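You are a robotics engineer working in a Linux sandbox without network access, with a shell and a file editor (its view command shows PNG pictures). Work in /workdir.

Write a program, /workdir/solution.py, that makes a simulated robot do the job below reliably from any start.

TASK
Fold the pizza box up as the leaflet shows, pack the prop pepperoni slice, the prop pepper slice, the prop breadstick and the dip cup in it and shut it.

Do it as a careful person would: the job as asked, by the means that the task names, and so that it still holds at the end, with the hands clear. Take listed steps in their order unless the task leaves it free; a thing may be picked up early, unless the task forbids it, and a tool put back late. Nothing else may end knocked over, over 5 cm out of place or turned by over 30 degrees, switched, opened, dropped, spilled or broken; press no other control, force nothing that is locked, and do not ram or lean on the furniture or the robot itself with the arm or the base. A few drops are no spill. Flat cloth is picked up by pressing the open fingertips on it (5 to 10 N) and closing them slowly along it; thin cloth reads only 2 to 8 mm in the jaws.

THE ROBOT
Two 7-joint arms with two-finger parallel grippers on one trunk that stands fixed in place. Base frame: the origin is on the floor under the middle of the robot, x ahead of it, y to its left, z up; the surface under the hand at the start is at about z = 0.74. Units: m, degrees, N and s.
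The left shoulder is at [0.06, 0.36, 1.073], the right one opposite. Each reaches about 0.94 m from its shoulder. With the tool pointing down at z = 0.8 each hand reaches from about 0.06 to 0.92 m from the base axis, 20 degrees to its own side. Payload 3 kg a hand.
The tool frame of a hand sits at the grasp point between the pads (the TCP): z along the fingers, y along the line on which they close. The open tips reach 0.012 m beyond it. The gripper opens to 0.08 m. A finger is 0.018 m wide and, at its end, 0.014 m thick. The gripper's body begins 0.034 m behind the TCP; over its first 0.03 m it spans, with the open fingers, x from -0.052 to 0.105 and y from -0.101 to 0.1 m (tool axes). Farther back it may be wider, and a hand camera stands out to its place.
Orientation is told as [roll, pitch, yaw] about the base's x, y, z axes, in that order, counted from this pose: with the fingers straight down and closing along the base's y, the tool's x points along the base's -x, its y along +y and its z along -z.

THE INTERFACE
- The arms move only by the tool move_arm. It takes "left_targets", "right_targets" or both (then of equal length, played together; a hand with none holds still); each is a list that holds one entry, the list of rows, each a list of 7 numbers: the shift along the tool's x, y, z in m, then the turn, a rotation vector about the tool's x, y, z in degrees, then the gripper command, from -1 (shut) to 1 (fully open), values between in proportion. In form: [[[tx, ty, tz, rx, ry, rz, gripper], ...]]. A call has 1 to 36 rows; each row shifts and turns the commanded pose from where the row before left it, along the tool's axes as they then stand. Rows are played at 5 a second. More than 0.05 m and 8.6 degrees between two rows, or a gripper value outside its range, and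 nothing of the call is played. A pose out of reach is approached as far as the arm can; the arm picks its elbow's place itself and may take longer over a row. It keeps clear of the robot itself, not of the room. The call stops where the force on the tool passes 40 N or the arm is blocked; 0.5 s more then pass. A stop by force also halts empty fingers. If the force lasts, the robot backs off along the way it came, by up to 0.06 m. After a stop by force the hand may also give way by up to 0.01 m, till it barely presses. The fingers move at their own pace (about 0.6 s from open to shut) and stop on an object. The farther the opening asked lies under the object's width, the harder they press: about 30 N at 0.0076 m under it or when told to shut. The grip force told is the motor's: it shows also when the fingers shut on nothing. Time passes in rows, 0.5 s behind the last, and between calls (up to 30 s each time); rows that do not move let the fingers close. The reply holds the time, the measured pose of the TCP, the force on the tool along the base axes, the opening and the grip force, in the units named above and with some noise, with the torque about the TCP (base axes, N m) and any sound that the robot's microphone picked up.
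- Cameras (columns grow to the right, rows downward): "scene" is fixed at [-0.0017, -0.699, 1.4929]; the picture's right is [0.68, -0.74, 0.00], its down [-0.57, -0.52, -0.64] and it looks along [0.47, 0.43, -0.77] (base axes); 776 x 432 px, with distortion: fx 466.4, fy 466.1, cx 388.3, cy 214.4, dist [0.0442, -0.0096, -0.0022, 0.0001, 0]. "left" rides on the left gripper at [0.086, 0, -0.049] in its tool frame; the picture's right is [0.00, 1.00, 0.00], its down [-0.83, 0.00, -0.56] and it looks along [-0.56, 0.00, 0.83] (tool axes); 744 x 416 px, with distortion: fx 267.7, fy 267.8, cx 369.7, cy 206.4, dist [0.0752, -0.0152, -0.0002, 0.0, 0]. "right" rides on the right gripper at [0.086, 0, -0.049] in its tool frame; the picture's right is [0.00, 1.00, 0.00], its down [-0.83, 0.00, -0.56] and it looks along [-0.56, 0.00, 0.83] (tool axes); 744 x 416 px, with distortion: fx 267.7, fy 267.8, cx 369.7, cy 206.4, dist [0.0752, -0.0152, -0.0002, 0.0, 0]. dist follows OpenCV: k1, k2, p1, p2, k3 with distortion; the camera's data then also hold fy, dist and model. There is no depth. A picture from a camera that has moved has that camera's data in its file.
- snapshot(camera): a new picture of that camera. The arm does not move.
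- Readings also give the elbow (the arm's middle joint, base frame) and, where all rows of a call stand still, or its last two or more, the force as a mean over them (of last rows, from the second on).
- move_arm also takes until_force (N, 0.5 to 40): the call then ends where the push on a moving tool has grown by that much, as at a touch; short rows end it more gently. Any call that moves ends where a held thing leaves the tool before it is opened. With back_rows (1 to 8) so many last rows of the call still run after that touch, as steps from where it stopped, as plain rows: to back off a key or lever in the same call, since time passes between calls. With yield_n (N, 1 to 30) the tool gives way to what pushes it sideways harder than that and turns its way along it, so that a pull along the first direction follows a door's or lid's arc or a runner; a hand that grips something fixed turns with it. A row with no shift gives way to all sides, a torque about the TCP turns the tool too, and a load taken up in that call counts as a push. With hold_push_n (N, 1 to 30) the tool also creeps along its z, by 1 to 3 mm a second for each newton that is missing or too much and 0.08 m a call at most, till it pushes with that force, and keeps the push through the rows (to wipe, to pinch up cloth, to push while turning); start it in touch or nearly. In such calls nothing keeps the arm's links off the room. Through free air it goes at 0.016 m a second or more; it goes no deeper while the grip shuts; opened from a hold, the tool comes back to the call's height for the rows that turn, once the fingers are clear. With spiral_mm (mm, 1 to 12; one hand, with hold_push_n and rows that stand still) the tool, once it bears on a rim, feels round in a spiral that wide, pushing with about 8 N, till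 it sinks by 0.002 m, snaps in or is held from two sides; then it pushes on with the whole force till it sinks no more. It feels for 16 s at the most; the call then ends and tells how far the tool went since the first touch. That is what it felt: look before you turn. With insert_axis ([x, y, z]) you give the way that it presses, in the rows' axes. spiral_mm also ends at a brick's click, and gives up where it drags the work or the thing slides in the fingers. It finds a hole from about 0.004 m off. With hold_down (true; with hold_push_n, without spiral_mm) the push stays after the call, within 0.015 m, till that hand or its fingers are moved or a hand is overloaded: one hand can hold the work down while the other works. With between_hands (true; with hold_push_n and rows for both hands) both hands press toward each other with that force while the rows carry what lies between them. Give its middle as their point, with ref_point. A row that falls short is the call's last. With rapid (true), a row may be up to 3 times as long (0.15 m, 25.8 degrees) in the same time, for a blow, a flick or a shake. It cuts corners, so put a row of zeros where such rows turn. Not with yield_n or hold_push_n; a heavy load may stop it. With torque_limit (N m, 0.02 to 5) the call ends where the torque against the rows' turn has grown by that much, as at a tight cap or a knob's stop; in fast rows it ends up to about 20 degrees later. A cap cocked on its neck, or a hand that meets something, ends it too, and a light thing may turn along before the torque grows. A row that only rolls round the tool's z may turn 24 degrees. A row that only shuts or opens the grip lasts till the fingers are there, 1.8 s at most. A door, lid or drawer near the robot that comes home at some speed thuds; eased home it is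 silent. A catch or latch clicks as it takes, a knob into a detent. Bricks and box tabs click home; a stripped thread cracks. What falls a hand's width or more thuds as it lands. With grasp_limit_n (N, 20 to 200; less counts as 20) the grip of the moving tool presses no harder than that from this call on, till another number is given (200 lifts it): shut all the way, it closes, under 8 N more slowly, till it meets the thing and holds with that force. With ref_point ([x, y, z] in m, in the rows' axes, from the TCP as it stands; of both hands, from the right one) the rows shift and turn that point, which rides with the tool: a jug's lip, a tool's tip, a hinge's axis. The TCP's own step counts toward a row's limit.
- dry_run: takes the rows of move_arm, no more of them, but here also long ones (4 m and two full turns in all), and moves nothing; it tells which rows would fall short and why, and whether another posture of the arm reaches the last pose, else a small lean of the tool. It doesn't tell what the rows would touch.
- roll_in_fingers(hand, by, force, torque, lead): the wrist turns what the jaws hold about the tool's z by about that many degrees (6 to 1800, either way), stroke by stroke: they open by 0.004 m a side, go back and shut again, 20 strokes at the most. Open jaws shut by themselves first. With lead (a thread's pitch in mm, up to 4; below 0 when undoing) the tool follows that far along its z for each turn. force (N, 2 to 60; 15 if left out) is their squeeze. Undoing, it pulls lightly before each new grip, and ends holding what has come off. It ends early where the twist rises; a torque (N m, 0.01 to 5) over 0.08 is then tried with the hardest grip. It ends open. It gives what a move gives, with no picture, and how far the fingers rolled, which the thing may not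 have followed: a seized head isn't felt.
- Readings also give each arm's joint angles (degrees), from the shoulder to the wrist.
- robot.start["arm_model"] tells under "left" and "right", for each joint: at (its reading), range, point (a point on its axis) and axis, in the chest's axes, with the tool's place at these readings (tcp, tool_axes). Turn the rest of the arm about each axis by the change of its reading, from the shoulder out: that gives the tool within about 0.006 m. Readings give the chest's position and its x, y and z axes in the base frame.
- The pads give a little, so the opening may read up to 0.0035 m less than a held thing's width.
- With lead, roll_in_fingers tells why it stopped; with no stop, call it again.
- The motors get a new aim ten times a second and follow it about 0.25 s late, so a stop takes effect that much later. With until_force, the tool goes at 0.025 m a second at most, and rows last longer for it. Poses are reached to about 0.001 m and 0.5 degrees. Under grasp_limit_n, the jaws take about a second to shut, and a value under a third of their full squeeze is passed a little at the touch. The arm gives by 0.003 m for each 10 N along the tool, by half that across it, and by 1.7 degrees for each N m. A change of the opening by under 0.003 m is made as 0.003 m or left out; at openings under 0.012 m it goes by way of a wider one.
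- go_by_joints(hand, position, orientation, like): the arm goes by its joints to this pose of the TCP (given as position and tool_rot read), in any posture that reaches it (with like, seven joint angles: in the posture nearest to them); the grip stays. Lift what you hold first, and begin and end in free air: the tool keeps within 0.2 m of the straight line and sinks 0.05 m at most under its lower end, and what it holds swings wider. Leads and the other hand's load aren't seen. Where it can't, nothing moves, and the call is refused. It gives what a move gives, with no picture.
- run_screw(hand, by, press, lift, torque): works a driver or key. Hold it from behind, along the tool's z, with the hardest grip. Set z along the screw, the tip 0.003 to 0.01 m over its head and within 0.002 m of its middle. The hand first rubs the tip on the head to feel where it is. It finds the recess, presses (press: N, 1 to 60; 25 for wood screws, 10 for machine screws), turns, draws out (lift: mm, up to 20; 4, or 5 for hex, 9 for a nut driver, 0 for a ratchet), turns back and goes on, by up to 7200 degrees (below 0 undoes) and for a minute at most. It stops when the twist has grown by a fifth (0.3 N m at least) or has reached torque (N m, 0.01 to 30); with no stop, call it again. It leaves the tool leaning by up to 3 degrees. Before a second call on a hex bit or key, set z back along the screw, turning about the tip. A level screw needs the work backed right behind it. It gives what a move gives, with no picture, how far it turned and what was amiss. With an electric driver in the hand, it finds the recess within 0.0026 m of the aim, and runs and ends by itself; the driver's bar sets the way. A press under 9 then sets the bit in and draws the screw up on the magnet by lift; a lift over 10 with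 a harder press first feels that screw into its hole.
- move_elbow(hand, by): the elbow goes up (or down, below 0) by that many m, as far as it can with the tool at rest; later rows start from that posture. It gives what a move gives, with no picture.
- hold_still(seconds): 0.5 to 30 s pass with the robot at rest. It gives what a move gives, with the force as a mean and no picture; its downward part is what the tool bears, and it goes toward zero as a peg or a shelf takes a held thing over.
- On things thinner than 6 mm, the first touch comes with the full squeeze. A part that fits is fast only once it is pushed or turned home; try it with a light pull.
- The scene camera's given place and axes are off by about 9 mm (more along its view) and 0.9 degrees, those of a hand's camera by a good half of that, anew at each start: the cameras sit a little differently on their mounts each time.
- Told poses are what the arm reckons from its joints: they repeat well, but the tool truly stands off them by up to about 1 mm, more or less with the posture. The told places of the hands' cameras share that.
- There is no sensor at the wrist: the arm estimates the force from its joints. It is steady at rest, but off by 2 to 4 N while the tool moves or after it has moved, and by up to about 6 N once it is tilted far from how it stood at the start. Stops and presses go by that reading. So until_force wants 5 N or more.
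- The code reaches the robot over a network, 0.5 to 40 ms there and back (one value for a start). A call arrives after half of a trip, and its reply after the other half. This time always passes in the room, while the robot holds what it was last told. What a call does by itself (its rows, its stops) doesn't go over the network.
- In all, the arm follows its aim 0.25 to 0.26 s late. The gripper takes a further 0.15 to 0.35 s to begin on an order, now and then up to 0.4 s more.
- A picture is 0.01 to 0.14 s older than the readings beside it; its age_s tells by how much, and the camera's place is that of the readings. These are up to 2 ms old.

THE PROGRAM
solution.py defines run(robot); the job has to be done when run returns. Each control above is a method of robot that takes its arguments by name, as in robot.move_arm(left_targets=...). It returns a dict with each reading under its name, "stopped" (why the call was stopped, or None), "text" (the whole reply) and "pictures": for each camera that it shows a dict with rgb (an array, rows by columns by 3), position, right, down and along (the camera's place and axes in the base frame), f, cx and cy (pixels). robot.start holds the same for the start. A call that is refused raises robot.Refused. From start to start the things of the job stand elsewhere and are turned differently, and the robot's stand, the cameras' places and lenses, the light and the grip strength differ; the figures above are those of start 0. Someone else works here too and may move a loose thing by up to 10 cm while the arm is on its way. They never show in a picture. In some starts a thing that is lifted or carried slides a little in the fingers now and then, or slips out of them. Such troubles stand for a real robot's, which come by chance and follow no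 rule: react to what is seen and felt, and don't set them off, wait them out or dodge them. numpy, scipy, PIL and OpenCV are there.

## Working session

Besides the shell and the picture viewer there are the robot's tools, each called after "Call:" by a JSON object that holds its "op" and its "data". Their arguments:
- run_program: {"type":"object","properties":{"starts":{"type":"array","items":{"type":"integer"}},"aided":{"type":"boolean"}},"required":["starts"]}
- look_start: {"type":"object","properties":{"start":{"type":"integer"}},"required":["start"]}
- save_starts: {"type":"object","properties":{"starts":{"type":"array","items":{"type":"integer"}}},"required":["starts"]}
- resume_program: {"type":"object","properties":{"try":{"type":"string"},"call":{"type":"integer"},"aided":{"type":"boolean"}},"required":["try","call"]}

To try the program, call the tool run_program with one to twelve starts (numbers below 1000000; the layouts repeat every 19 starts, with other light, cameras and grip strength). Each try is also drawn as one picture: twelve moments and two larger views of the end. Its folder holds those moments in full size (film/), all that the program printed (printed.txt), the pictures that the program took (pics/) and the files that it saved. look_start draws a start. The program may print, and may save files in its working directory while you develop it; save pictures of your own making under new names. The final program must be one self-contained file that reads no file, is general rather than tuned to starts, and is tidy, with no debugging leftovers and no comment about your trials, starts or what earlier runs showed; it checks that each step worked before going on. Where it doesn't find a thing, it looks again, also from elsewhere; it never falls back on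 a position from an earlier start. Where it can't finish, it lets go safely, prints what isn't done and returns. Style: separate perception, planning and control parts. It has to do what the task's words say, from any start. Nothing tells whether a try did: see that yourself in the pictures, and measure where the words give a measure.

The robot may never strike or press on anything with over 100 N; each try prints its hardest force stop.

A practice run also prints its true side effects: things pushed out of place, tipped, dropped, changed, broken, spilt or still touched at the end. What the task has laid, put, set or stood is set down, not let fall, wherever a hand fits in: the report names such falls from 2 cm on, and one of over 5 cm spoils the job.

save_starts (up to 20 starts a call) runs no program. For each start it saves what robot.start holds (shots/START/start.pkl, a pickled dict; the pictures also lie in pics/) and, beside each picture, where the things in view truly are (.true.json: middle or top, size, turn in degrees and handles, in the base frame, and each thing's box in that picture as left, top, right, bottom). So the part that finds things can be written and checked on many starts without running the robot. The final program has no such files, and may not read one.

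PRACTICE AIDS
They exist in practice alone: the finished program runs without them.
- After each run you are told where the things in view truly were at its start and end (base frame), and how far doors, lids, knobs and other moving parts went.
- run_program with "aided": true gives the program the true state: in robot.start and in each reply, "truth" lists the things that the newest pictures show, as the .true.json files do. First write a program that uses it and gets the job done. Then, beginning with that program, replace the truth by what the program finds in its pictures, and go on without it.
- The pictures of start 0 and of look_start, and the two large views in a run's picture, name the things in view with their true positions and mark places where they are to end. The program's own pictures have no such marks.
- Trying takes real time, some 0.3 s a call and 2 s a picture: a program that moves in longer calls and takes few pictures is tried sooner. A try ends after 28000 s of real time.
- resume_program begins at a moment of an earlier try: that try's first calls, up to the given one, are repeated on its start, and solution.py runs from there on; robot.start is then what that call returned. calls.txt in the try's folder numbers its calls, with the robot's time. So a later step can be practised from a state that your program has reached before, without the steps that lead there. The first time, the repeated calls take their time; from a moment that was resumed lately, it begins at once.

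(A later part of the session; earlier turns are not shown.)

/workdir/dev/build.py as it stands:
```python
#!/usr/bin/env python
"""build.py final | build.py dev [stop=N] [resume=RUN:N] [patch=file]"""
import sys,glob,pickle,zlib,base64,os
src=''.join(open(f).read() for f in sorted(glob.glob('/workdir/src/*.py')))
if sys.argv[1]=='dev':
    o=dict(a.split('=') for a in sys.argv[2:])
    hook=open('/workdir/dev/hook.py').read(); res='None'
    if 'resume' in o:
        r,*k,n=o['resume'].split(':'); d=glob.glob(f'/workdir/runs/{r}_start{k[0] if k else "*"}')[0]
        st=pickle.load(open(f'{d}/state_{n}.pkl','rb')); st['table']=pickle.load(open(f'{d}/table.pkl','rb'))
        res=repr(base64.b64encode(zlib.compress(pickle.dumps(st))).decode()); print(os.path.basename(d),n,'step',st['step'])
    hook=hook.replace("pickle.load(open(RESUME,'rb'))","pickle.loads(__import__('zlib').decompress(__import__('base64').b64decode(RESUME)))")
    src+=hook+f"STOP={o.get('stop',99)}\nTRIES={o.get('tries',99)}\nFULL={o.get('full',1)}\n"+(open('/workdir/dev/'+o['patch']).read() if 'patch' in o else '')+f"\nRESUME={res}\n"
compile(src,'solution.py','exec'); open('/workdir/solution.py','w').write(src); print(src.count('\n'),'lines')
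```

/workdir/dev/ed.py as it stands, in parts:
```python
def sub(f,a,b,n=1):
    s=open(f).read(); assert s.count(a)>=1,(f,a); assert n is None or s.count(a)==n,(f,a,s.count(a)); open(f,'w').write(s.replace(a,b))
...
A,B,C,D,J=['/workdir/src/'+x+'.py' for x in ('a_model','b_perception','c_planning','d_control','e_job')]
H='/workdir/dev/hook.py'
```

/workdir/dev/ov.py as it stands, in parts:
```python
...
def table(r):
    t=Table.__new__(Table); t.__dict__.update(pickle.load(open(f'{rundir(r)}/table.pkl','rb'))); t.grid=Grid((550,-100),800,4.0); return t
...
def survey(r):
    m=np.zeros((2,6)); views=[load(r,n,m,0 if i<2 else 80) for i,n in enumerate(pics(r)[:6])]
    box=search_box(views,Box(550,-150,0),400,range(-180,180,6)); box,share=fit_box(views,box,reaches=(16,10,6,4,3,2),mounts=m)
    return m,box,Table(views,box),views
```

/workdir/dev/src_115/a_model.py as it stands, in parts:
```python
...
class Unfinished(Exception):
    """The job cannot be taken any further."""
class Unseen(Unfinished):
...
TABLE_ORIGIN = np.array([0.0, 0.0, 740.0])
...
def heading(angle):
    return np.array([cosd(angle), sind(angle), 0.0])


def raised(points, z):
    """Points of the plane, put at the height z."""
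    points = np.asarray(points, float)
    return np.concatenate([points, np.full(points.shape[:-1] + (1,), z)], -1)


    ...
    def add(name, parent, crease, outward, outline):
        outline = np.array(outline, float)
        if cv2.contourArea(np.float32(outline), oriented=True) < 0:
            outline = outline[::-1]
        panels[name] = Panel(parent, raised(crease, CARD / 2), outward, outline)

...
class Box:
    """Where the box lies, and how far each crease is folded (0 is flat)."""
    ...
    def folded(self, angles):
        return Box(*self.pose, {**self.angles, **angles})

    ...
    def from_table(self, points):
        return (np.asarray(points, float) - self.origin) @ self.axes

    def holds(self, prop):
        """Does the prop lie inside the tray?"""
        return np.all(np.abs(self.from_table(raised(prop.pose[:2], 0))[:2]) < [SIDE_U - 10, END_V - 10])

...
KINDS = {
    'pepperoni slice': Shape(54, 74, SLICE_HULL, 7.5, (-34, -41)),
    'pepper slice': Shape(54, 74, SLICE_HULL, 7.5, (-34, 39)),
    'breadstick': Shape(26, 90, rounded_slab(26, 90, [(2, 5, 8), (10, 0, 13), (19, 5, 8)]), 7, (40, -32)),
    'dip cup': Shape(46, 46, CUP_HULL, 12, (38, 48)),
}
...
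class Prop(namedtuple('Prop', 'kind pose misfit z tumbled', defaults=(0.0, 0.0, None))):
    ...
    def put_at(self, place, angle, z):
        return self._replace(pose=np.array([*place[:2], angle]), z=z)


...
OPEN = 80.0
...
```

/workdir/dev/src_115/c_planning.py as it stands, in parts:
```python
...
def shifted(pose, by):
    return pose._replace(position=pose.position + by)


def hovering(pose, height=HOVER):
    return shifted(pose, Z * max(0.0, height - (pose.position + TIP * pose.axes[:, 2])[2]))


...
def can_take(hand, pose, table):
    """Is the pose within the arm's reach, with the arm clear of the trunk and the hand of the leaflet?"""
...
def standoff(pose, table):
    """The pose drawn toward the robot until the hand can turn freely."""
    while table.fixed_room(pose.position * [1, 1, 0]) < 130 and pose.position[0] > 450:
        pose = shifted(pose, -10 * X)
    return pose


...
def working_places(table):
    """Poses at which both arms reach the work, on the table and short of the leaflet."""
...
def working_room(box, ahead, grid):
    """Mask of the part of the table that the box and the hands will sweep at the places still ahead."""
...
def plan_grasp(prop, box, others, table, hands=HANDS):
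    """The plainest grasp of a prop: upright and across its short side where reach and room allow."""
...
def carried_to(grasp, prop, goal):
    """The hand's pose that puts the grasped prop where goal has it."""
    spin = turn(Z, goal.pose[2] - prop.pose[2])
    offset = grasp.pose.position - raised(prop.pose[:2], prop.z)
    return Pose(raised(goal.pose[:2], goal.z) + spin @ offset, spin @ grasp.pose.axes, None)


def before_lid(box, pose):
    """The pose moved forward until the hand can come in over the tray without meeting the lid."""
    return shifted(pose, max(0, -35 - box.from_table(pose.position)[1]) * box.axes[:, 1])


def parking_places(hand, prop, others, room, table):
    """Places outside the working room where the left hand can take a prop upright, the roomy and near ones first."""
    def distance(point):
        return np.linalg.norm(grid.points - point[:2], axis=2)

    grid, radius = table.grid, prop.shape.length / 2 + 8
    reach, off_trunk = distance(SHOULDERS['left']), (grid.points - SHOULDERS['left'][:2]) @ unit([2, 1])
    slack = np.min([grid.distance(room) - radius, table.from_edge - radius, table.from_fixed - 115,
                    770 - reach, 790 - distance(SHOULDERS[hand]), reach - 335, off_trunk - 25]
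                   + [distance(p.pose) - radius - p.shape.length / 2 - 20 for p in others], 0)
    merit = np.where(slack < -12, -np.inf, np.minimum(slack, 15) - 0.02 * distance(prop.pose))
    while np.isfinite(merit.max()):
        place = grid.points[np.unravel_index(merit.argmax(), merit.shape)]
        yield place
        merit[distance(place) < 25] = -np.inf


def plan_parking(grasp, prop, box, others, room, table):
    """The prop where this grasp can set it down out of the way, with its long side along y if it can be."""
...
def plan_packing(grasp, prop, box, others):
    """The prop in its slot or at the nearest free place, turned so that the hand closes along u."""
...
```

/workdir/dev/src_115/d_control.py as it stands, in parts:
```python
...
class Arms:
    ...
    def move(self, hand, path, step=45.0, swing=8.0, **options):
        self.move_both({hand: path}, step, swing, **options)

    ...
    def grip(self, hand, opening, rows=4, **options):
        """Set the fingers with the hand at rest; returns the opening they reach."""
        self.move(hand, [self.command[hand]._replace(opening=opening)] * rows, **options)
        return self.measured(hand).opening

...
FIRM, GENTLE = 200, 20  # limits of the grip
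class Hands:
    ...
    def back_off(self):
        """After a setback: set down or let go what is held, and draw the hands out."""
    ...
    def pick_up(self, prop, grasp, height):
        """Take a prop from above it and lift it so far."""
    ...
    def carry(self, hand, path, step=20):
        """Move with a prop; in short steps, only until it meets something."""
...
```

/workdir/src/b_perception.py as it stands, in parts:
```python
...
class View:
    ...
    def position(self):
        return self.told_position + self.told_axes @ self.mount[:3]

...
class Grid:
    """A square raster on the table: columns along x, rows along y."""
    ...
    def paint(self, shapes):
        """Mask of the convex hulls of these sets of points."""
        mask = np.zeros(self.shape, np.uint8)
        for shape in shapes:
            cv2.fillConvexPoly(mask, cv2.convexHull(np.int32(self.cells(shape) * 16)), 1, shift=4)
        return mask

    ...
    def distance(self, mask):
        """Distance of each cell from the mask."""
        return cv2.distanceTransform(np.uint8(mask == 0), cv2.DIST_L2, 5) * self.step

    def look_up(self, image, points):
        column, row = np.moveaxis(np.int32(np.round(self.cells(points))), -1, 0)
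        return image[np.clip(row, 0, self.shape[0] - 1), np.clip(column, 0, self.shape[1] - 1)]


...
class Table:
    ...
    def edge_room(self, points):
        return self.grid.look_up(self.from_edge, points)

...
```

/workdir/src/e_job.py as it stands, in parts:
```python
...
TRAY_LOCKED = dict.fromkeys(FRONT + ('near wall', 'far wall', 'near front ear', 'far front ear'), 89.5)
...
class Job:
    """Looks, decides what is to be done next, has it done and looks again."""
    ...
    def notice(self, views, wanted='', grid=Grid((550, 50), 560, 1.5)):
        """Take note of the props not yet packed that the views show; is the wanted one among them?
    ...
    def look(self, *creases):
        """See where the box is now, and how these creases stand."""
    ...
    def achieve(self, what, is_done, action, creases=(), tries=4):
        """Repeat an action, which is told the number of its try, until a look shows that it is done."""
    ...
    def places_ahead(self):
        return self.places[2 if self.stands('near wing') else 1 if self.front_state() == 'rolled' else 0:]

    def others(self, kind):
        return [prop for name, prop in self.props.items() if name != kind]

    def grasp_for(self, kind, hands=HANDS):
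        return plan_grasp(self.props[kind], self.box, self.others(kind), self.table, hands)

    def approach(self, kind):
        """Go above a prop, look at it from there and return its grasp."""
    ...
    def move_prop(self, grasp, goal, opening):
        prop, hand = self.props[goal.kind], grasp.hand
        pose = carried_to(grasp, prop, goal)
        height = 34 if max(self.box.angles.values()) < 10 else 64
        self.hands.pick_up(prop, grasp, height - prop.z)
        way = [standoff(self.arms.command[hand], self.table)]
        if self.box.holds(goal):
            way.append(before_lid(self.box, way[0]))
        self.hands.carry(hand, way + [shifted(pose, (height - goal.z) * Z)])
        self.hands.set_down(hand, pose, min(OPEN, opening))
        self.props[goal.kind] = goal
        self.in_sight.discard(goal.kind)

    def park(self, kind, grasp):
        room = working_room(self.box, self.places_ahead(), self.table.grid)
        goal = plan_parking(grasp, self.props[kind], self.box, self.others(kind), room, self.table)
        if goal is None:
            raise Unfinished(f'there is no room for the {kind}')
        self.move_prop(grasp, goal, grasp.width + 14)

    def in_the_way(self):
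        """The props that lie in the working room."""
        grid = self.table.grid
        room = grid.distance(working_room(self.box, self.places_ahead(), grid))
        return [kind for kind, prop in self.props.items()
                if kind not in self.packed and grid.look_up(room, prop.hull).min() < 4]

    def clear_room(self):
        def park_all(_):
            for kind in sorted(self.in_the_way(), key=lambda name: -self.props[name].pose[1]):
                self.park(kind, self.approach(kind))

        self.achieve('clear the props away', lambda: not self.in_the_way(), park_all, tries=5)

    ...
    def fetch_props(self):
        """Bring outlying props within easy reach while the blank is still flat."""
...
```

```bash
cd /workdir && cat > dev/p_stack.py <<'E'
def PATCH(job,spy):
    rng=np.random.default_rng(int(spy.start['left_position'][0]*1e4+spy.start['pictures']['left']['f']*100))
    def truth(kind):
        for t in spy.r.dry_run(left_targets=[[[0.]*7]]).get('truth',[]):
            if t['name'].endswith(kind): return np.int32([*(np.array(t['centre'])*1000-TABLE_ORIGIN),t.get('yaw',0),t.get('tilt',0)])
    def test():
        job.look(); job.clear_room(); job.fetch_props()
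        for trial in range(4):
            kind,on=[list(KINDS)[i] for i in rng.permutation(4)[:2]]
            try:
                job.approach(on); g=job.approach(kind); p=job.props[kind]; q=job.props[on]
                for _ in range(200):
                    off=rng.uniform(15,55)*heading(rng.uniform(0,360))[:2]
                    pose=carried_to(g,p,p.put_at(q.pose[:2]+off,p.pose[2]+rng.uniform(-40,40),0.0))
                    if can_take(g.hand,pose._replace(opening=OPEN),job.table) and job.table.edge_room(q.pose[:2]+off)>70: break
                else: continue
                job.hands.pick_up(p,g,34); job.hands.carry(g.hand,[shifted(pose,34*Z)])
                del job.hands.laden[g.hand]; job.arms.grip(g.hand,min(OPEN,g.width+8),8); job.arms.move(g.hand,[hovering(job.arms.command[g.hand])],25,grasp_limit_n=FIRM)
            except Setback as e: print('setup',e); job.hands.back_off(); job.look(); continue
            job.look(); print(f'#{spy.n}',kind,truth(kind),'ON',on,truth(on))
            done=[]
            def fetch(_):
                g=job.approach(kind); print('   seen',job.props[kind].pose,job.props[kind].tumbled,round(job.props[kind].misfit,1),'other',job.props[on].pose,'w',g.width); job.park(kind,g); done.append(1)
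            job.achieve('recover',lambda:done,fetch,tries=3)
            print('   parked',job.props[kind].pose[:2],truth(kind),'other',truth(on))
        raise Unfinished('end')
    job.lay_out=test
E
python dev/build.py dev full=0 patch=p_stack.py
```

```text
2198 lines
```

Call:
{"op": "run_program", "data": {"starts": [0,1,2,3,4,5], "aided": true}}

```text
start 0: the program ran to its end; ended at 197 s after 142 calls; force stops 0; side effects: none; picture: runs/116_start0/film.png
truly, at the start (base frame, m): pizza box middle [0.456, -0.199, 0.741], turned 151.0 degrees; prop pepperoni slice middle [0.454, 0.226, 0.751], turned 161.0 degrees; pizza box inside top [0.455, -0.2, 0.743], turned 151.0 degrees; prop pepper slice middle [0.678, 0.07, 0.751], turned 87.0 degrees; prop breadstick middle [0.653, 0.163, 0.751], turned 122.0 degrees; dip cup middle [0.371, 0.108, 0.753], turned -60.0 degrees; pizza box left front ear middle [0.618, -0.15, 0.741], turned to -0.0 degrees (shut 90.0, open 0.0); pizza box left side middle [0.558, -0.256, 0.741], turned to 0.0 degrees (shut 90.0, open 0.0); pizza box front wall middle [0.516, -0.092, 0.741], turned to -0.0 degrees (shut 90.0, open 0.0); pizza box wall top middle [0.53, -0.067, 0.741], turned to -0.0 degrees (shut 90.0, open 0.0); pizza box inner wall middle [0.544, -0.043, 0.741], turned to 0.0 degrees (shut 90.0, open 0.0); leaflet middle [0.853, -0.268, 0.873], turned -86.0 degrees; pizza box left back ear middle [0.498, -0.362, 0.741], turned to 0.0 degrees (shut 90.0, open 0.0); pizza box back wall middle [0.395, -0.305, 0.741], turned to -0.0 degrees (shut 90.0, open 0.0); pizza box right front ear middle [0.414, -0.035, 0.741], turned to -0.0 degrees (shut 90.0, open 0.0); pizza box right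 side middle [0.353, -0.141, 0.741], turned to 0.0 degrees (shut 90.0, open 0.0)
truly, at the end (base frame, m): pizza box middle [0.456, -0.199, 0.741], turned 151.0 degrees; prop pepperoni slice middle [0.255, 0.124, 0.764], turned -176.0 degrees; pizza box inside top [0.455, -0.2, 0.743], turned 151.0 degrees; prop pepper slice middle [0.678, 0.07, 0.751], turned 87.0 degrees; prop breadstick middle [0.681, 0.196, 0.751], turned 168.0 degrees; dip cup middle [0.258, 0.069, 0.753], turned -60.0 degrees; pizza box left back ear middle [0.498, -0.362, 0.741], turned to 0.0 degrees (shut 90.0, open 0.0); pizza box left side middle [0.558, -0.256, 0.741], turned to 0.0 degrees (shut 90.0, open 0.0); pizza box left lid wing middle [0.429, -0.463, 0.741], turned to 0.0 degrees (shut 90.0, open 0.0); pizza box back wall middle [0.395, -0.305, 0.741], turned to -0.0 degrees (shut 90.0, open 0.0); pizza box lid middle [0.338, -0.407, 0.741], turned to 0.0 degrees (shut 90.0, open 0.0)
truly, parts that move: pizza box left front ear turns from 90 (shut) to 0 (open) degrees: -0 at the start, -0 to -0 on the way, -0 at the end; pizza box left side turns from 90 (shut) to 0 (open) degrees: 0 at the start, 0 to 0 on the way, 0 at the end; pizza box front wall turns from 90 (shut) to 0 (open) degrees: -0 at the start, -0 to -0 on the way, -0 at the end; pizza box wall top turns from 90 (shut) to 0 (open) degrees: -0 at the start, -0 to -0 on the way, -0 at the end; pizza box inner wall turns from 90 (shut) to 0 (open) degrees: 0 at the start, 0 to 0 on the way, 0 at the end; pizza box left back ear turns from 90 (shut) to 0 (open) degrees: 0 at the start, 0 to 0 on the way, 0 at the end; pizza box back wall turns from 90 (shut) to 0 (open) degrees: -0 at the start, -0 to -0 on the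 way, -0 at the end; pizza box right front ear turns from 90 (shut) to 0 (open) degrees: -0 at the start, -0 to -0 on the way, -0 at the end
#78 pepperoni slice [ 255  124   24 -176   23] ON dip cup [258  69  13 -60   0]
STOPPED lay the blank out : the pepperoni slice is nowhere to be seen
clicks 0 cpu 14 real 236s

start 1: the program ran to its end; ended at 556 s after 419 calls; force stops 0; side effects: none; picture: runs/116_start1/film.png
truly, at the start (base frame, m): pizza box middle [0.555, -0.224, 0.741], turned 174.0 degrees; prop pepperoni slice middle [0.566, 0.167, 0.751], turned 0.0 degrees; pizza box inside top [0.555, -0.226, 0.743], turned 174.0 degrees; prop pepper slice middle [0.709, 0.087, 0.751], turned -121.0 degrees; prop breadstick middle [0.54, 0.056, 0.751], turned -166.0 degrees; dip cup middle [0.737, 0.233, 0.753], turned -179.0 degrees; pizza box inner wall middle [0.573, -0.045, 0.741], turned to 0.0 degrees (shut 90.0, open 0.0); pizza box back wall middle [0.543, -0.346, 0.741], turned to -0.0 degrees (shut 90.0, open 0.0); pizza box left back ear middle [0.659, -0.357, 0.741], turned to 0.0 degrees (shut 90.0, open 0.0); pizza box left side middle [0.671, -0.236, 0.741], turned to 0.0 degrees (shut 90.0, open 0.0); pizza box wall top middle [0.57, -0.074, 0.741], turned to -0.0 degrees (shut 90.0, open 0.0); pizza box right front ear middle [0.45, -0.091, 0.741], turned to -0.0 degrees (shut 90.0, open 0.0); pizza box front wall middle [0.567, -0.102, 0.741], turned to -0.0 degrees (shut 90.0, open 0.0); pizza box lid middle [0.531, -0.462, 0.741], turned to 0.0 degrees (shut 90.0, open 0.0); pizza box left lid wing middle [0.637, -0.476, 0.741], turned to 0.0 degrees (shut 90.0, open 0.0); pizza box right back ear middle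 [0.426, -0.334, 0.741], turned to 0.0 degrees (shut 90.0, open 0.0)
truly, at the end (base frame, m): pizza box middle [0.555, -0.224, 0.741], turned 174.0 degrees; prop pepperoni slice middle [0.566, 0.285, 0.751], turned 0.0 degrees; pizza box inside top [0.555, -0.226, 0.743], turned 174.0 degrees; prop pepper slice middle [0.709, 0.087, 0.751], turned -121.0 degrees; prop breadstick middle [0.588, 0.269, 0.775], turned -178.0 degrees; dip cup middle [0.737, 0.233, 0.753], turned -179.0 degrees; pizza box right lid wing middle [0.424, -0.455, 0.741], turned to 0.0 degrees (shut 90.0, open 0.0); pizza box lid middle [0.531, -0.462, 0.741], turned to 0.0 degrees (shut 90.0, open 0.0); pizza box lid flap middle [0.52, -0.574, 0.741], turned to 0.0 degrees (shut 90.0, open 0.0); pizza box inner wall middle [0.573, -0.045, 0.741], turned to 0.0 degrees (shut 90.0, open 0.0); pizza box right back ear middle [0.426, -0.334, 0.741], turned to 0.0 degrees (shut 90.0, open 0.0); pizza box right front ear middle [0.45, -0.091, 0.741], turned to -0.0 degrees (shut 90.0, open 0.0); pizza box wall top middle [0.57, -0.074, 0.741], turned to -0.0 degrees (shut 90.0, open 0.0); pizza box back wall middle [0.543, -0.346, 0.741], turned to -0.0 degrees (shut 90.0, open 0.0); pizza box front wall middle [0.567, -0.102, 0.741], turned to -0.0 degrees (shut 90.0, open 0.0); pizza box left lid wing middle [0.637, -0.476, 0.741], turned to 0.0 degrees (shut 90.0, open 0.0)
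truly, parts that move: pizza box inner wall turns from 90 (shut) to 0 (open) degrees: 0 at the start, 0 to 0 on the way, 0 at the end; pizza box back wall turns from 90 (shut) to 0 (open) degrees: -0 at the start, -0 to -0 on the way, -0 at the end; pizza box left back ear turns from 90 (shut) to 0 (open) degrees: 0 at the start, 0 to 0 on the way, 0 at the end; pizza box left side turns from 90 (shut) to 0 (open) degrees: 0 at the start, 0 to 0 on the way, 0 at the end; pizza box wall top turns from 90 (shut) to 0 (open) degrees: -0 at the start, -0 to -0 on the way, -0 at the end; pizza box right front ear turns from 90 (shut) to 0 (open) degrees: -0 at the start, -0 to -0 on the way, -0 at the end; pizza box front wall turns from 90 (shut) to 0 (open) degrees: -0 at the start, -0 to -0 on the way, -0 at the end; pizza box lid turns from 90 (shut) to 0 (open) degrees: 0 at the start, 0 to 0 on the way, 0 at the end
clear the props away: the prop is not where it was seen
#77 breadstick [ 728  147   13 -132   56] ON pepper slice [ 709   87   11 -121    0]
   seen [728.8 145.4  46.8] None 1.1 other [709.5  85.6  60.5] w 26
   parked [438. 292.] [ 438  293   13 -178   56] other [ 709   87   11 -121    0]
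#132 breadstick [ 588  269   35 -178   56] ON pepperoni slice [566 285  11   0   0]
recover: no hand can get at the breadstick
recover: no hand can get at the breadstick
recover: no hand can get at the breadstick
STOPPED lay the blank out : could not recover
clicks 0 cpu 51 real 722s

start 2: the program ran to its end; ended at 1045 s after 797 calls; force stops 0; side effects: none; picture: runs/116_start2/film.png
truly, at the start (base frame, m): pizza box middle [0.619, -0.096, 0.741], turned 175.0 degrees; prop pepperoni slice middle [0.863, 0.255, 0.751], turned -178.0 degrees; pizza box inside top [0.619, -0.098, 0.743], turned 175.0 degrees; prop pepper slice middle [0.635, 0.196, 0.751], turned -89.0 degrees; prop breadstick middle [0.702, 0.346, 0.751], turned 120.0 degrees; dip cup middle [0.475, 0.231, 0.753], turned 51.0 degrees; pizza box back wall middle [0.609, -0.218, 0.741], turned to -0.0 degrees (shut 90.0, open 0.0); pizza box left side middle [0.736, -0.105, 0.741], turned to 0.0 degrees (shut 90.0, open 0.0); pizza box right side middle [0.502, -0.086, 0.741], turned to 0.0 degrees (shut 90.0, open 0.0); pizza box left back ear middle [0.726, -0.227, 0.741], turned to 0.0 degrees (shut 90.0, open 0.0); pizza box right back ear middle [0.493, -0.208, 0.741], turned to 0.0 degrees (shut 90.0, open 0.0); pizza box front wall middle [0.629, 0.026, 0.741], turned to -0.0 degrees (shut 90.0, open 0.0); pizza box right front ear middle [0.512, 0.036, 0.741], turned to -0.0 degrees (shut 90.0, open 0.0); pizza box inner wall middle [0.633, 0.083, 0.741], turned to 0.0 degrees (shut 90.0, open 0.0); pizza box wall top middle [0.631, 0.055, 0.741], turned to -0.0 degrees (shut 90.0, open 0.0); pizza box left front ear middle [0.745, 0.017, 0.741], turned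 to -0.0 degrees (shut 90.0, open 0.0)
truly, at the end (base frame, m): pizza box middle [0.619, -0.096, 0.741], turned 175.0 degrees; prop pepperoni slice middle [0.798, 0.226, 0.751], turned 137.0 degrees; pizza box inside top [0.619, -0.098, 0.743], turned 175.0 degrees; prop pepper slice middle [0.749, 0.175, 0.762], turned 137.0 degrees; prop breadstick middle [0.702, 0.346, 0.751], turned 120.0 degrees; dip cup middle [0.474, 0.273, 0.753], turned -39.0 degrees; pizza box right lid wing middle [0.493, -0.329, 0.741], turned to 0.0 degrees (shut 90.0, open 0.0); pizza box lid middle [0.6, -0.334, 0.741], turned to 0.0 degrees (shut 90.0, open 0.0); pizza box lid flap middle [0.591, -0.446, 0.741], turned to 0.0 degrees (shut 90.0, open 0.0); pizza box inner wall middle [0.633, 0.083, 0.741], turned to 0.0 degrees (shut 90.0, open 0.0); pizza box right back ear middle [0.493, -0.208, 0.741], turned to 0.0 degrees (shut 90.0, open 0.0); pizza box right front ear middle [0.512, 0.036, 0.741], turned to -0.0 degrees (shut 90.0, open 0.0); pizza box wall top middle [0.631, 0.055, 0.741], turned to -0.0 degrees (shut 90.0, open 0.0); pizza box back wall middle [0.609, -0.218, 0.741], turned to -0.0 degrees (shut 90.0, open 0.0); pizza box front wall middle [0.629, 0.026, 0.741], turned to -0.0 degrees (shut 90.0, open 0.0); pizza box left lid wing middle [0.706, -0.346, 0.741], turned to 0.0 degrees (shut 90.0, open 0.0)
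truly, parts that move: pizza box back wall turns from 90 (shut) to 0 (open) degrees: -0 at the start, -0 to -0 on the way, -0 at the end; pizza box left side turns from 90 (shut) to 0 (open) degrees: 0 at the start, 0 to 0 on the way, 0 at the end; pizza box right side turns from 90 (shut) to 0 (open) degrees: 0 at the start, 0 to 0 on the way, 0 at the end; pizza box left back ear turns from 90 (shut) to 0 (open) degrees: 0 at the start, 0 to 0 on the way, 0 at the end; pizza box right back ear turns from 90 (shut) to 0 (open) degrees: 0 at the start, 0 to 0 on the way, 0 at the end; pizza box front wall turns from 90 (shut) to 0 (open) degrees: -0 at the start, -0 to -0 on the way, -0 at the end; pizza box right front ear turns from 90 (shut) to 0 (open) degrees: -0 at the start, -0 to -0 on the way, -0 at the end; pizza box inner wall turns from 90 (shut) to 0 (open) degrees: 0 at the start, 0 to 0 on the way, 0 at the end
fetch the props: the prop is not where it was seen
#96 pepper slice [749 175  22 137  19] ON pepperoni slice [798 226  11 137   0]
recover: no hand can get at the pepper slice
recover: no hand can get at the pepper slice
recover: no hand can get at the pepper slice
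STOPPED lay the blank out : could not recover
clicks 0 cpu 80 real 1312s

start 3: the program ran to its end; ended at 329 s after 254 calls; force stops 0; side effects: none; picture: runs/116_start3/film.png
truly, at the start (base frame, m): pizza box middle [0.643, -0.117, 0.741], turned 150.0 degrees; prop pepperoni slice middle [0.478, 0.217, 0.751], turned 111.0 degrees; pizza box inside top [0.643, -0.119, 0.743], turned 150.0 degrees; prop pepper slice middle [0.646, 0.308, 0.751], turned 128.0 degrees; prop breadstick middle [0.779, 0.35, 0.751], turned -109.0 degrees; dip cup middle [0.541, 0.36, 0.753], turned -30.0 degrees; pizza box right back ear middle [0.481, -0.164, 0.741], turned to 0.0 degrees (shut 90.0, open 0.0); pizza box right side middle [0.542, -0.058, 0.741], turned to 0.0 degrees (shut 90.0, open 0.0); pizza box back wall middle [0.582, -0.223, 0.741], turned to -0.0 degrees (shut 90.0, open 0.0); pizza box right lid wing middle [0.429, -0.273, 0.741], turned to 0.0 degrees (shut 90.0, open 0.0); pizza box lid middle [0.523, -0.324, 0.741], turned to 0.0 degrees (shut 90.0, open 0.0); pizza box right front ear middle [0.604, 0.048, 0.741], turned to -0.0 degrees (shut 90.0, open 0.0); pizza box left back ear middle [0.683, -0.281, 0.741], turned to 0.0 degrees (shut 90.0, open 0.0); pizza box left side middle [0.745, -0.176, 0.741], turned to 0.0 degrees (shut 90.0, open 0.0); pizza box front wall middle [0.705, -0.011, 0.741], turned to -0.0 degrees (shut 90.0, open 0.0); pizza box left lid wing middle [0.614, -0.381, 0.741], turned to 0.0 degrees (shut 90.0, open 0.0)
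truly, at the end (base frame, m): pizza box middle [0.643, -0.117, 0.741], turned 150.0 degrees; prop pepperoni slice middle [0.672, 0.424, 0.751], turned -176.0 degrees; pizza box inside top [0.643, -0.119, 0.743], turned 150.0 degrees; prop pepper slice middle [0.646, 0.308, 0.751], turned 128.0 degrees; prop breadstick middle [0.781, 0.355, 0.751], turned -112.0 degrees; dip cup middle [0.738, 0.124, 0.753], turned -145.0 degrees; pizza box right lid wing middle [0.429, -0.273, 0.741], turned to 0.0 degrees (shut 90.0, open 0.0); pizza box lid middle [0.523, -0.324, 0.741], turned to 0.0 degrees (shut 90.0, open 0.0); pizza box lid flap middle [0.467, -0.421, 0.741], turned to 0.0 degrees (shut 90.0, open 0.0); pizza box right front ear middle [0.604, 0.048, 0.741], turned to -0.0 degrees (shut 90.0, open 0.0); pizza box right back ear middle [0.481, -0.164, 0.741], turned to 0.0 degrees (shut 90.0, open 0.0); pizza box inner wall middle [0.734, 0.038, 0.741], turned to 0.0 degrees (shut 90.0, open 0.0); pizza box back wall middle [0.582, -0.223, 0.741], turned to -0.0 degrees (shut 90.0, open 0.0); pizza box wall top middle [0.719, 0.013, 0.741], turned to -0.0 degrees (shut 90.0, open 0.0); pizza box front wall middle [0.705, -0.011, 0.741], turned to -0.0 degrees (shut 90.0, open 0.0); pizza box left lid wing middle [0.614, -0.381, 0.741], turned to 0.0 degrees (shut 90.0, open 0.0)
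truly, parts that move: pizza box right back ear turns from 90 (shut) to 0 (open) degrees: 0 at the start, 0 to 0 on the way, 0 at the end; pizza box right side turns from 90 (shut) to 0 (open) degrees: 0 at the start, 0 to 0 on the way, 0 at the end; pizza box back wall turns from 90 (shut) to 0 (open) degrees: -0 at the start, -0 to -0 on the way, -0 at the end; pizza box right lid wing turns from 90 (shut) to 0 (open) degrees: 0 at the start, 0 to 0 on the way, 0 at the end; pizza box lid turns from 90 (shut) to 0 (open) degrees: 0 at the start, 0 to 0 on the way, 0 at the end; pizza box right front ear turns from 90 (shut) to 0 (open) degrees: -0 at the start, -0 to -0 on the way, -0 at the end; pizza box left back ear turns from 90 (shut) to 0 (open) degrees: 0 at the start, 0 to 0 on the way, 0 at the end; pizza box left side turns from 90 (shut) to 0 (open) degrees: 0 at the start, 0 to 0 on the way, 0 at the end
#56 pepperoni slice [736 310  11 170   0] ON breadstick [ 781  355   11 -112    0]
   seen [734.8 307.7 170.4] None 0.5 other [781.7 354.3  67.6] w 54
   parked [740. 238.] [ 738  237   11 -174    0] other [ 781  355   11 -112    0]
#114 dip cup [684 225  13 -34   0] ON pepperoni slice [ 738  237   11 -174    0]
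   seen [685.1 224.   88.7] None 0.6 other [741.  236.3   5.2] w 46
   parked [663.  168.8] [ 662  169   13 -124    0] other [ 738  237   11 -174    0]
#147 dip cup [756 125  13 154 180] ON pepperoni slice [ 738  237   11 -174    0]
   seen [756.8 123.8 304. ] on its lid 0.4 other [740.4 239.    5. ] w 46
   parked [738.8 123.5] [ 738  124   13 -145  180] other [ 738  237   11 -174    0]
#180 pepperoni slice [ 717  338   11 -145    0] ON pepper slice [646 308  11 128   0]
   seen [718.6 338.2  34.5] None 0.4 other [646.3 306.4 127.9] w 74
   parked [674. 424.] [ 672  424   11 -176    0] other [646 308  11 128   0]
STOPPED lay the blank out : end
clicks 0 cpu 17 real 438s

start 4: the program ran to its end; ended at 174 s after 130 calls; force stops 0; side effects: none; picture: runs/116_start4/film.png
truly, at the start (base frame, m): pizza box middle [0.577, -0.093, 0.741], turned 178.0 degrees; prop pepperoni slice middle [0.571, 0.389, 0.751], turned 32.0 degrees; pizza box inside top [0.577, -0.095, 0.743], turned 178.0 degrees; prop pepper slice middle [0.692, 0.187, 0.751], turned -151.0 degrees; prop breadstick middle [0.502, 0.203, 0.751], turned -101.0 degrees; dip cup middle [0.365, 0.243, 0.753], turned 131.0 degrees; pizza box right side middle [0.46, -0.09, 0.741], turned to 0.0 degrees (shut 90.0, open 0.0); pizza box right back ear middle [0.457, -0.211, 0.741], turned to 0.0 degrees (shut 90.0, open 0.0); pizza box back wall middle [0.574, -0.215, 0.741], turned to -0.0 degrees (shut 90.0, open 0.0); pizza box right front ear middle [0.463, 0.033, 0.741], turned to -0.0 degrees (shut 90.0, open 0.0); pizza box front wall middle [0.58, 0.029, 0.741], turned to -0.0 degrees (shut 90.0, open 0.0); pizza box right lid wing middle [0.463, -0.333, 0.741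], turned to 0.0 degrees (shut 90.0, open 0.0); pizza box left side middle [0.694, -0.096, 0.741], turned to 0.0 degrees (shut 90.0, open 0.0); pizza box lid middle [0.57, -0.332, 0.741], turned to 0.0 degrees (shut 90.0, open 0.0); pizza box left back ear middle [0.691, -0.218, 0.741], turned to 0.0 degrees (shut 90.0, open 0.0); pizza box wall top middle [0.581, 0.058, 0.741], turned to -0.0 degrees (shut 90.0, open 0.0)
truly, at the end (base frame, m): pizza box middle [0.577, -0.093, 0.741], turned 178.0 degrees; prop pepperoni slice middle [0.571, 0.389, 0.751], turned 32.0 degrees; pizza box inside top [0.577, -0.095, 0.743], turned 178.0 degrees; dip cup middle [0.403, 0.273, 0.753], turned 131.0 degrees; pizza box lid middle [0.57, -0.332, 0.741], turned to 0.0 degrees (shut 90.0, open 0.0); pizza box right lid wing middle [0.463, -0.333, 0.741], turned to 0.0 degrees (shut 90.0, open 0.0); pizza box lid flap middle [0.567, -0.444, 0.741], turned to 0.0 degrees (shut 90.0, open 0.0); pizza box left lid wing middle [0.677, -0.338, 0.741], turned to 0.0 degrees (shut 90.0, open 0.0); pizza box back wall middle [0.574, -0.215, 0.741], turned to -0.0 degrees (shut 90.0, open 0.0); pizza box inner wall middle [0.582, 0.087, 0.741], turned to 0.0 degrees (shut 90.0, open 0.0); pizza box right back ear middle [0.457, -0.211, 0.741], turned to 0.0 degrees (shut 90.0, open 0.0); pizza box wall top middle [0.581, 0.058, 0.741], turned to -0.0 degrees (shut 90.0, open 0.0); pizza box right front ear middle [0.463, 0.033, 0.741], turned to -0.0 degrees (shut 90.0, open 0.0); pizza box front wall middle [0.58, 0.029, 0.741], turned to -0.0 degrees (shut 90.0, open 0.0); pizza box left back ear middle [0.691, -0.218, 0.741], turned to 0.0 degrees (shut 90.0, open 0.0)
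truly, parts that move: pizza box right side turns from 90 (shut) to 0 (open) degrees: 0 at the start, 0 to 0 on the way, 0 at the end; pizza box right back ear turns from 90 (shut) to 0 (open) degrees: 0 at the start, 0 to 0 on the way, 0 at the end; pizza box back wall turns from 90 (shut) to 0 (open) degrees: -0 at the start, -0 to -0 on the way, -0 at the end; pizza box right front ear turns from 90 (shut) to 0 (open) degrees: -0 at the start, -0 to -0 on the way, -0 at the end; pizza box front wall turns from 90 (shut) to 0 (open) degrees: -0 at the start, -0 to -0 on the way, -0 at the end; pizza box right lid wing turns from 90 (shut) to 0 (open) degrees: 0 at the start, 0 to 0 on the way, 0 at the end; pizza box left side turns from 90 (shut) to 0 (open) degrees: 0 at the start, 0 to 0 on the way, 0 at the end; pizza box lid turns from 90 (shut) to 0 (open) degrees: 0 at the start, 0 to 0 on the way, 0 at the end
#66 breadstick [ 576  375   33 -175    0] ON pepperoni slice [571 389  11  32   0]
STOPPED lay the blank out : the breadstick is nowhere to be seen
clicks 0 cpu 12 real 209s

start 5: the program ran to its end; ended at 325 s after 239 calls; force stops 0; side effects: none; picture: runs/116_start5/film.png
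truly, at the start (base frame, m): pizza box middle [0.52, -0.373, 0.741], turned 148.0 degrees; prop pepperoni slice middle [0.62, 0.169, 0.751], turned 20.0 degrees; pizza box inside top [0.519, -0.375, 0.743], turned 148.0 degrees; prop pepper slice middle [0.586, -0.094, 0.751], turned -122.0 degrees; prop breadstick middle [0.442, 0.077, 0.751], turned 30.0 degrees; dip cup middle [0.687, 0.046, 0.753], turned 55.0 degrees; pizza box right side middle [0.42, -0.312, 0.741], turned to 0.0 degrees (shut 90.0, open 0.0); pizza box right front ear middle [0.484, -0.208, 0.741], turned to -0.0 degrees (shut 90.0, open 0.0); pizza box front wall middle [0.584, -0.269, 0.741], turned to -0.0 degrees (shut 90.0, open 0.0); pizza box wall top middle [0.599, -0.245, 0.741], turned to -0.0 degrees (shut 90.0, open 0.0); pizza box right back ear middle [0.356, -0.415, 0.741], turned to 0.0 degrees (shut 90.0, open 0.0); pizza box inner wall middle [0.614, -0.22, 0.741], turned to 0.0 degrees (shut 90.0, open 0.0); pizza box back wall middle [0.456, -0.477, 0.741], turned to -0.0 degrees (shut 90.0, open 0.0); pizza box left side middle [0.619, -0.435, 0.741], turned to 0.0 degrees (shut 90.0, open 0.0); pizza box left front ear middle [0.684, -0.33, 0.741], turned to -0.0 degrees (shut 90.0, open 0.0); pizza box left back ear middle [0.555, -0.538, 0.741], turned to 0.0 degrees (shut 90.0, open 0.0)
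truly, at the end (base frame, m): pizza box middle [0.52, -0.373, 0.741], turned 148.0 degrees; pizza box inside top [0.519, -0.375, 0.743], turned 148.0 degrees; prop pepper slice middle [0.774, 0.09, 0.751], turned 178.0 degrees; pizza box left side middle [0.619, -0.435, 0.741], turned to 0.0 degrees (shut 90.0, open 0.0); pizza box right side middle [0.42, -0.312, 0.741], turned to 0.0 degrees (shut 90.0, open 0.0); pizza box front wall middle [0.584, -0.269, 0.741], turned to -0.0 degrees (shut 90.0, open 0.0); pizza box back wall middle [0.456, -0.477, 0.741], turned to -0.0 degrees (shut 90.0, open 0.0); pizza box wall top middle [0.599, -0.245, 0.741], turned to -0.0 degrees (shut 90.0, open 0.0); pizza box left front ear middle [0.684, -0.33, 0.741], turned to -0.0 degrees (shut 90.0, open 0.0); pizza box right front ear middle [0.484, -0.208, 0.741], turned to -0.0 degrees (shut 90.0, open 0.0); pizza box left back ear middle [0.555, -0.538, 0.741], turned to 0.0 degrees (shut 90.0, open 0.0); pizza box right back ear middle [0.356, -0.415, 0.741], turned to 0.0 degrees (shut 90.0, open 0.0); pizza box inner wall middle [0.614, -0.22, 0.741], turned to 0.0 degrees (shut 90.0, open 0.0); pizza box lid middle [0.394, -0.577, 0.741], turned to 0.0 degrees (shut 90.0, open 0.0)
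truly, parts that move: pizza box right side turns from 90 (shut) to 0 (open) degrees: 0 at the start, 0 to 0 on the way, 0 at the end; pizza box right front ear turns from 90 (shut) to 0 (open) degrees: -0 at the start, -0 to -0 on the way, -0 at the end; pizza box front wall turns from 90 (shut) to 0 (open) degrees: -0 at the start, -0 to -0 on the way, -0 at the end; pizza box wall top turns from 90 (shut) to 0 (open) degrees: -0 at the start, -0 to -0 on the way, -0 at the end; pizza box right back ear turns from 90 (shut) to 0 (open) degrees: 0 at the start, 0 to 0 on the way, 0 at the end; pizza box inner wall turns from 90 (shut) to 0 (open) degrees: 0 at the start, 0 to 0 on the way, 0 at the end; pizza box back wall turns from 90 (shut) to 0 (open) degrees: -0 at the start, -0 to -0 on the way, -0 at the end; pizza box left side turns from 90 (shut) to 0 (open) degrees: 0 at the start, 0 to 0 on the way, 0 at the end
clear the props away: the prop is not where it was seen
#114 dip cup None ON pepperoni slice [675 170  11   5   0]
   seen [663.5 236.1 184.4] None 2.0 other [676.1 165.5   3.8] w 46
   parked [650. 264.] None other [675 170  11   5   0]
#171 pepperoni slice [762 109  33  25   0] ON pepper slice [774  90  11 178   0]
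STOPPED lay the blank out : the pepperoni slice is nowhere to be seen
clicks 0 cpu 18 real 426s
```

```bash
cd /workdir && python - <<'E'
import sys; sys.path.insert(0,'/workdir/dev')
from ed import *
sub(C,'''def parking_places(hand''','''def way_round(hand, start, end, box, others, table):
    """The pose by way of which a prop is carried from the start to the end so that it passes least over the others."""
    def cost(a, b):
        return np.linalg.norm(b - a, axis=-1) * (1 + grid.look_up(nearness, np.linspace(a, b, 40)).mean(0))

    grid, shifts = table.grid, raised(Grid((0, 0), 300, 20).points.reshape(-1, 2), 0)
    nearness = np.maximum(0, 32 - grid.distance(grid.paint([p.hull for p in others]))) / 3
    places = start.position + shifts
    rearmost = min(box.from_table(pose.position)[1] for pose in (start, end))
    for shift in shifts[np.argsort(1.02 * cost(start.position, places) + cost(places, end.position))]:
        pose = shifted(start, shift)
        if not shift.any() or (can_take(hand, pose._replace(opening=OPEN), table)
                               and table.edge_room(pose.position) > 60 and standoff(pose, table) is pose
                               and box.from_table(pose.position)[1] > rearmost):
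            return pose


def parking_places(hand''')
sub(J,'''        way = [standoff(self.arms.command[hand], self.table)]
        if self.box.holds(goal):
            way.append(before_lid(self.box, way[0]))
        self.hands.carry(hand, way + [shifted(pose, (height - goal.z) * Z)])
''','''        way, end = [standoff(self.arms.command[hand], self.table)], shifted(pose, (height - goal.z) * Z)
        if self.box.holds(goal):
            way.append(before_lid(self.box, way[0]))
        way.append(way_round(hand, way[-1], end, self.box, self.others(goal.kind), self.table))
        self.hands.carry(hand, way + [end])
''')
E
python dev/lint.py; sed -n '1,175p' src/d_control.py; grep -n "^def raised" -A5 src/a_model.py
```

```text
unused def run
undefined set()


# ======================================================================================
# Control
# ======================================================================================

class Arms:
    """Moves the hands along paths of poses, and keeps their readings."""

    def __init__(self, robot):
        self.robot, self.reading = robot, robot.start
        self.command = {hand: self.measured(hand) for hand in HANDS}
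        self.mounts = np.zeros((len(HANDS), 6))
        self.clicks = 0

    def measured(self, hand):
        axes = Rotation.from_euler('xyz', self.reading[f'{hand}_tool_rot'], degrees=True).as_matrix() @ DOWN
        return Pose(np.array(self.reading[f'{hand}_position']) * 1000 - TABLE_ORIGIN, axes,
                    self.reading[f'{hand}_gripper_width'] * 1000)

    def support(self, hand):
        """The upward force on a hand."""
        return self.reading[f'{hand}_force'][2]

    def sync(self, hand):
        """Count the next moves from where the hand is measured to be. For free air only."""
        self.command[hand] = self.measured(hand)._replace(opening=self.command[hand].opening)

    def view(self, hand):
        picture = self.robot.snapshot(camera=hand)['pictures'][hand]
        return View(hand, picture, self.mounts[HANDS.index(hand)], finger_shapes(self.measured(hand), 6))

    def rows(self, hand, path, step, swing):
        """The rows that take a hand along a path, and the pose in which they leave it."""
        at, rows, path = self.command[hand], [], list(path)
        while path:
            goal = path.pop(0)
            if goal.opening is None:
                goal = goal._replace(opening=at.opening)
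            yaws = hand_yaw(hand, at.axes), hand_yaw(hand, goal.axes)
            if abs(yaws[0] - yaws[1]) > 120:
                path.insert(0, goal)
                goal = Pose((at.position + goal.position) / 2, hand_axes(np.mean(yaws)), goal.opening)
            shift = goal.position - at.position
            spin = Rotation.from_matrix(at.axes.T @ goal.axes).as_rotvec(degrees=True)
            count = max(1, int(np.ceil(max(np.linalg.norm(shift) / step, np.linalg.norm(spin) / swing) - 1e-6)))
            for done in range(count):
                axes = at.axes @ Rotation.from_rotvec(spin * done / count, degrees=True).as_matrix()
                rows.append([*(shift @ axes / count / 1000), *(spin / count), np.clip(goal.opening / 40 - 1, -1, 1)])
            at = goal
        return rows, at

    def move_both(self, paths, step=45.0, swing=8.0, **options):
        """Play a path for each hand named; raises Setback where a hand is stopped or falls short."""
        plans = {hand: self.rows(hand, path, step, swing) for hand, path in paths.items()}
        length = max(len(rows) for rows, _ in plans.values())
        for rows, _ in plans.values():
            rows += [[0.0] * 6 + rows[-1][6:]] * (length - len(rows))
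        for first in range(0, length, 36):
            targets = {f'{hand}_targets': [np.array(rows[first:first + 36]).tolist()]
                       for hand, (rows, _) in plans.items()}
            try:
                self.take(self.robot.move_arm(**targets, **options))
            except self.robot.Refused as refusal:
                self.halt({})
                raise Setback(f'a move was refused: {refusal}') from refusal
            if self.reading['stopped'] or 'out of reach' in self.reading['text']:
                self.halt({hand: (rows[first][6] + 1) * 40 for hand, (rows, _) in plans.items()})
                raise Setback(self.reading['stopped'] or 'a pose was out of reach')
        self.command.update({hand: end for hand, (_, end) in plans.items()})

    def halt(self, openings):
        for hand in HANDS:
            self.command[hand] = self.measured(hand)._replace(opening=openings.get(hand, self.command[hand].opening))

    def take(self, reading):
        self.reading = reading
        self.clicks += sum(line.count('click') for line in reading['text'].splitlines() if 'heard' in line)

    def move(self, hand, path, step=45.0, swing=8.0, **options):
        self.move_both({hand: path}, step, swing, **options)

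    def touch(self, hand, path, step, force=6):
        """Follow a path until the hand meets something."""
        try:
            self.move(hand, path, step, until_force=force)
        except Setback:
            if not self.reading['stopped'] or self.lost_load():
                raise

    def knead(self, hand, pose, repeats=3):
        """Ease the fingers to a pose on card that gives way in jerks, which may stop them or seem a lost load."""
        for tries_left in (2, 1, 0):
            try:
                self.move(hand, [pose] * repeats, 6, 5)
                return
            except Setback:
                if self.lost_load():
                    return
                if not tries_left:
                    raise

    def lost_load(self):
        return 'left the tool' in str(self.reading['stopped'])

    def swing(self, hand, pose):
        """Go to an upright pose by the joints, in a plain posture. For free air only."""
        try:
            self.take(self.robot.go_by_joints(
                hand=hand, position=((pose.position + TABLE_ORIGIN) / 1000).tolist(),
                orientation=Rotation.from_matrix(pose.axes @ DOWN).as_euler('xyz', degrees=True).tolist(),
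                like=plain_posture(hand, pose)))
        except self.robot.Refused:
            pass
        self.sync(hand)

    def is_twisted(self, hand):
        """Have the upper arm and the forearm rolled out of the plain posture, as they do by and by?"""
        joints = self.reading[f'{hand}_joint angles']
        return max(abs(joints[2]), abs(joints[4])) > 20

    def grip(self, hand, opening, rows=4, **options):
        """Set the fingers with the hand at rest; returns the opening they reach."""
        self.move(hand, [self.command[hand]._replace(opening=opening)] * rows, **options)
        return self.measured(hand).opening

    def wait(self, seconds):
        self.take(self.robot.hold_still(seconds=seconds))

    def lift(self, hand, height=HOVER):
        """Take the load off a hand and raise it straight up."""
        self.move(hand, [shifted(self.measured(hand), 4 * Z)._replace(opening=None),
                         hovering(self.command[hand], height)])


CREASE_SET = 10         # seconds for which a fold is held, so that the crease takes it
FIRM, GENTLE = 200, 20  # limits of the grip


class Hands:
    """The things the hands can do. Each starts and ends with the hands above the work."""

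    def __init__(self, arms):
        self.arms, self.table = arms, None
        self.pressing = {}      # by hand: the shift that takes it off the panel it bends
        self.holding = {}       # by hand: the opening that lets go of the wall it grips
        self.laden = {}         # by hand: the grasp with which it took the prop it carries

    # --- Getting about

    def go(self, poses, box):
        """Bring both hands to poses of their own: first up, then apart, then over."""
        arms, apart = self.arms, {}
        poses = {hand: at_ease(hand, pose) for hand, pose in poses.items()}
        for hand, goal in poses.items():
            at, out = hovering(arms.command[hand], overhead(box)), OUTWARD[hand] * box.axes[:, 1]
            further = max(0, (goal.position - at.position) @ out)
            apart[hand] = [at] + [at_ease(hand, upright(hand, shifted(at, by * out)))
                                  for by in (min(further, 100), further)]
        try:
            for stage in (slice(0, 1), slice(1, 3)):
                arms.move_both({hand: path[stage] for hand, path in apart.items()})
            arms.move_both({hand: [goal, goal] for hand, goal in poses.items()})
            astray = [hand for hand in poses if arms.is_twisted(hand)]
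        except Setback:
            self.back_off()
            astray = poses
        for hand in astray:
            arms.swing(hand, poses[hand])

    def line_up(self, box, poses):
        """Turn each hand to the yaw of its pose well out on its own side of it, at hovering height."""
        beside = {}
        for hand, pose in poses.items():
            v = OUTWARD[hand] * box.from_table(pose.position)[1]
65:def raised(points, z):
66-    """Points of the plane, put at the height z."""
67-    points = np.asarray(points, float)
68-    return np.concatenate([points, np.full(points.shape[:-1] + (1,), z)], -1)
69-
70-
```

```bash
cd /workdir && cat > dev/t_way.py <<'E'
import sys; sys.path.insert(0,'/workdir/dev')
from ov import *
from multiprocessing import Pool
cv2.setNumThreads(1)
def one(r):
    m,box,tab,views=survey(r)
    job=Job.__new__(Job); job.box,job.table=box,tab; job.props,job.packed,job.in_sight={},set(),set(); job.places=working_places(tab)
    job.notice(views); out=[]; im=np.full((450,450,3),255,np.uint8); px=lambda p:np.int32((np.array(p)[...,:2]-[200,-250])*0.6)
    if len(job.props)<4: return r,[],im
    def move(g,goal):
        prop=job.props[goal.kind]; pose=carried_to(g,prop,goal); others=job.others(goal.kind)
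        way=[g.pose,standoff(shifted(g.pose,34*Z),tab)]; end=shifted(pose,34*Z)
        if job.box.holds(goal): way.append(before_lid(job.box,way[1]))
        via=way_round(g.hand,way[-1],end,job.box,others,tab)
        d=Grid((550,50),560,2); D=d.distance(d.paint([p.hull for p in others]))
        def over(ps):
            return sum(np.linalg.norm(b.position[:2]-a.position[:2])*(d.look_up(D,np.linspace(a.position,b.position,50))<15).mean() for a,b in zip(ps,ps[1:]))
        L=lambda ps:sum(np.linalg.norm(b.position[:2]-a.position[:2]) for a,b in zip(ps,ps[1:]))
        out.append((goal.kind[:7],round(L(way+[end])),round(over(way+[end])),round(L(way+[via,end])),round(over(way+[via,end]))))
        job.props[goal.kind]=goal
    def park(k):
        g=job.grasp_for(k); room=working_room(job.box,job.places_ahead(),tab.grid)
        move(g,plan_parking(g,job.props[k],job.box,job.others(k),room,tab))
    for k in sorted(job.in_the_way(),key=lambda n:-job.props[n].pose[1]): park(k)
    job.box=Box(*job.places[0])
    for k in KINDS:
        if not plan_grasp(job.props[k],job.box,[],tab).upright: park(k)
    job.box=Box(*job.places[2]).folded({**TRAY_LOCKED,'back wall':40,'lid':11,'flap':80,'near wing':92,'far wing':92,'near back ear':85,'far back ear':85})
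    for k in job.in_the_way(): park(k)
    for k in KINDS:
        g=job.grasp_for(k)
        if not g.upright: park(k); g=job.grasp_for(k)
        move(g,plan_packing(g,job.props[k],job.box,job.others(k))); job.packed.add(k)
    return r,out,im
if __name__=='__main__':
    by={}
    for d in sorted(glob.glob('/workdir/runs/1[01][0-9]_start*')):
        a,b=d.split('/')[-1].split('_start')
        if a in ('100','103','105','112','115'): by[int(b)%19]=f'{a}:{b}'
    R=Pool(2).map(one,[by[k] for k in sorted(by)])
    for r,out,_ in R: print(r,[o for o in out if o[2] or o[3]>o[1]+5])
    A=np.array([o[1:] for _,out,_ in R for o in out]); print(len(A),A.sum(0))
E
time python dev/t_way.py
```

```text
112:171 [('dip cup', 280, 84, 405, 0)]
115:172 [('breadst', 249, 50, 258, 0)]
115:173 [('peppero', 398, 95, 430, 0)]
115:174 []
115:175 [('dip cup', 184, 15, 194, 0)]
115:176 [('breadst', 375, 90, 398, 0), ('pepper ', 271, 65, 348, 0)]
112:177 [('pepper ', 353, 63, 383, 0)]
115:178 [('breadst', 218, 26, 226, 0)]
115:179 []
115:180 [('pepper ', 372, 82, 391, 0)]
112:162 [('pepper ', 352, 7, 356, 0), ('peppero', 239, 33, 248, 0), ('peppero', 394, 63, 413, 0)]
112:163 []
115:183 [('pepper ', 281, 45, 292, 0)]
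115:184 []
112:166 [('peppero', 403, 32, 411, 0), ('breadst', 287, 86, 385, 0)]
112:167 []
115:187 [('pepper ', 210, 29, 220, 0), ('dip cup', 321, 89, 432, 0)]
112:169 []
112:189 [('breadst', 412, 91, 433, 0), ('peppero', 394, 47, 397, 0)]
112 [24869  1092 25518     0]
real	0m33.912s
user	1m2.367s
sys	0m2.199s
```

```bash
cd /workdir && python dev/build.py final && cp solution.py dev/final_117.py
```

```text
2082 lines
```

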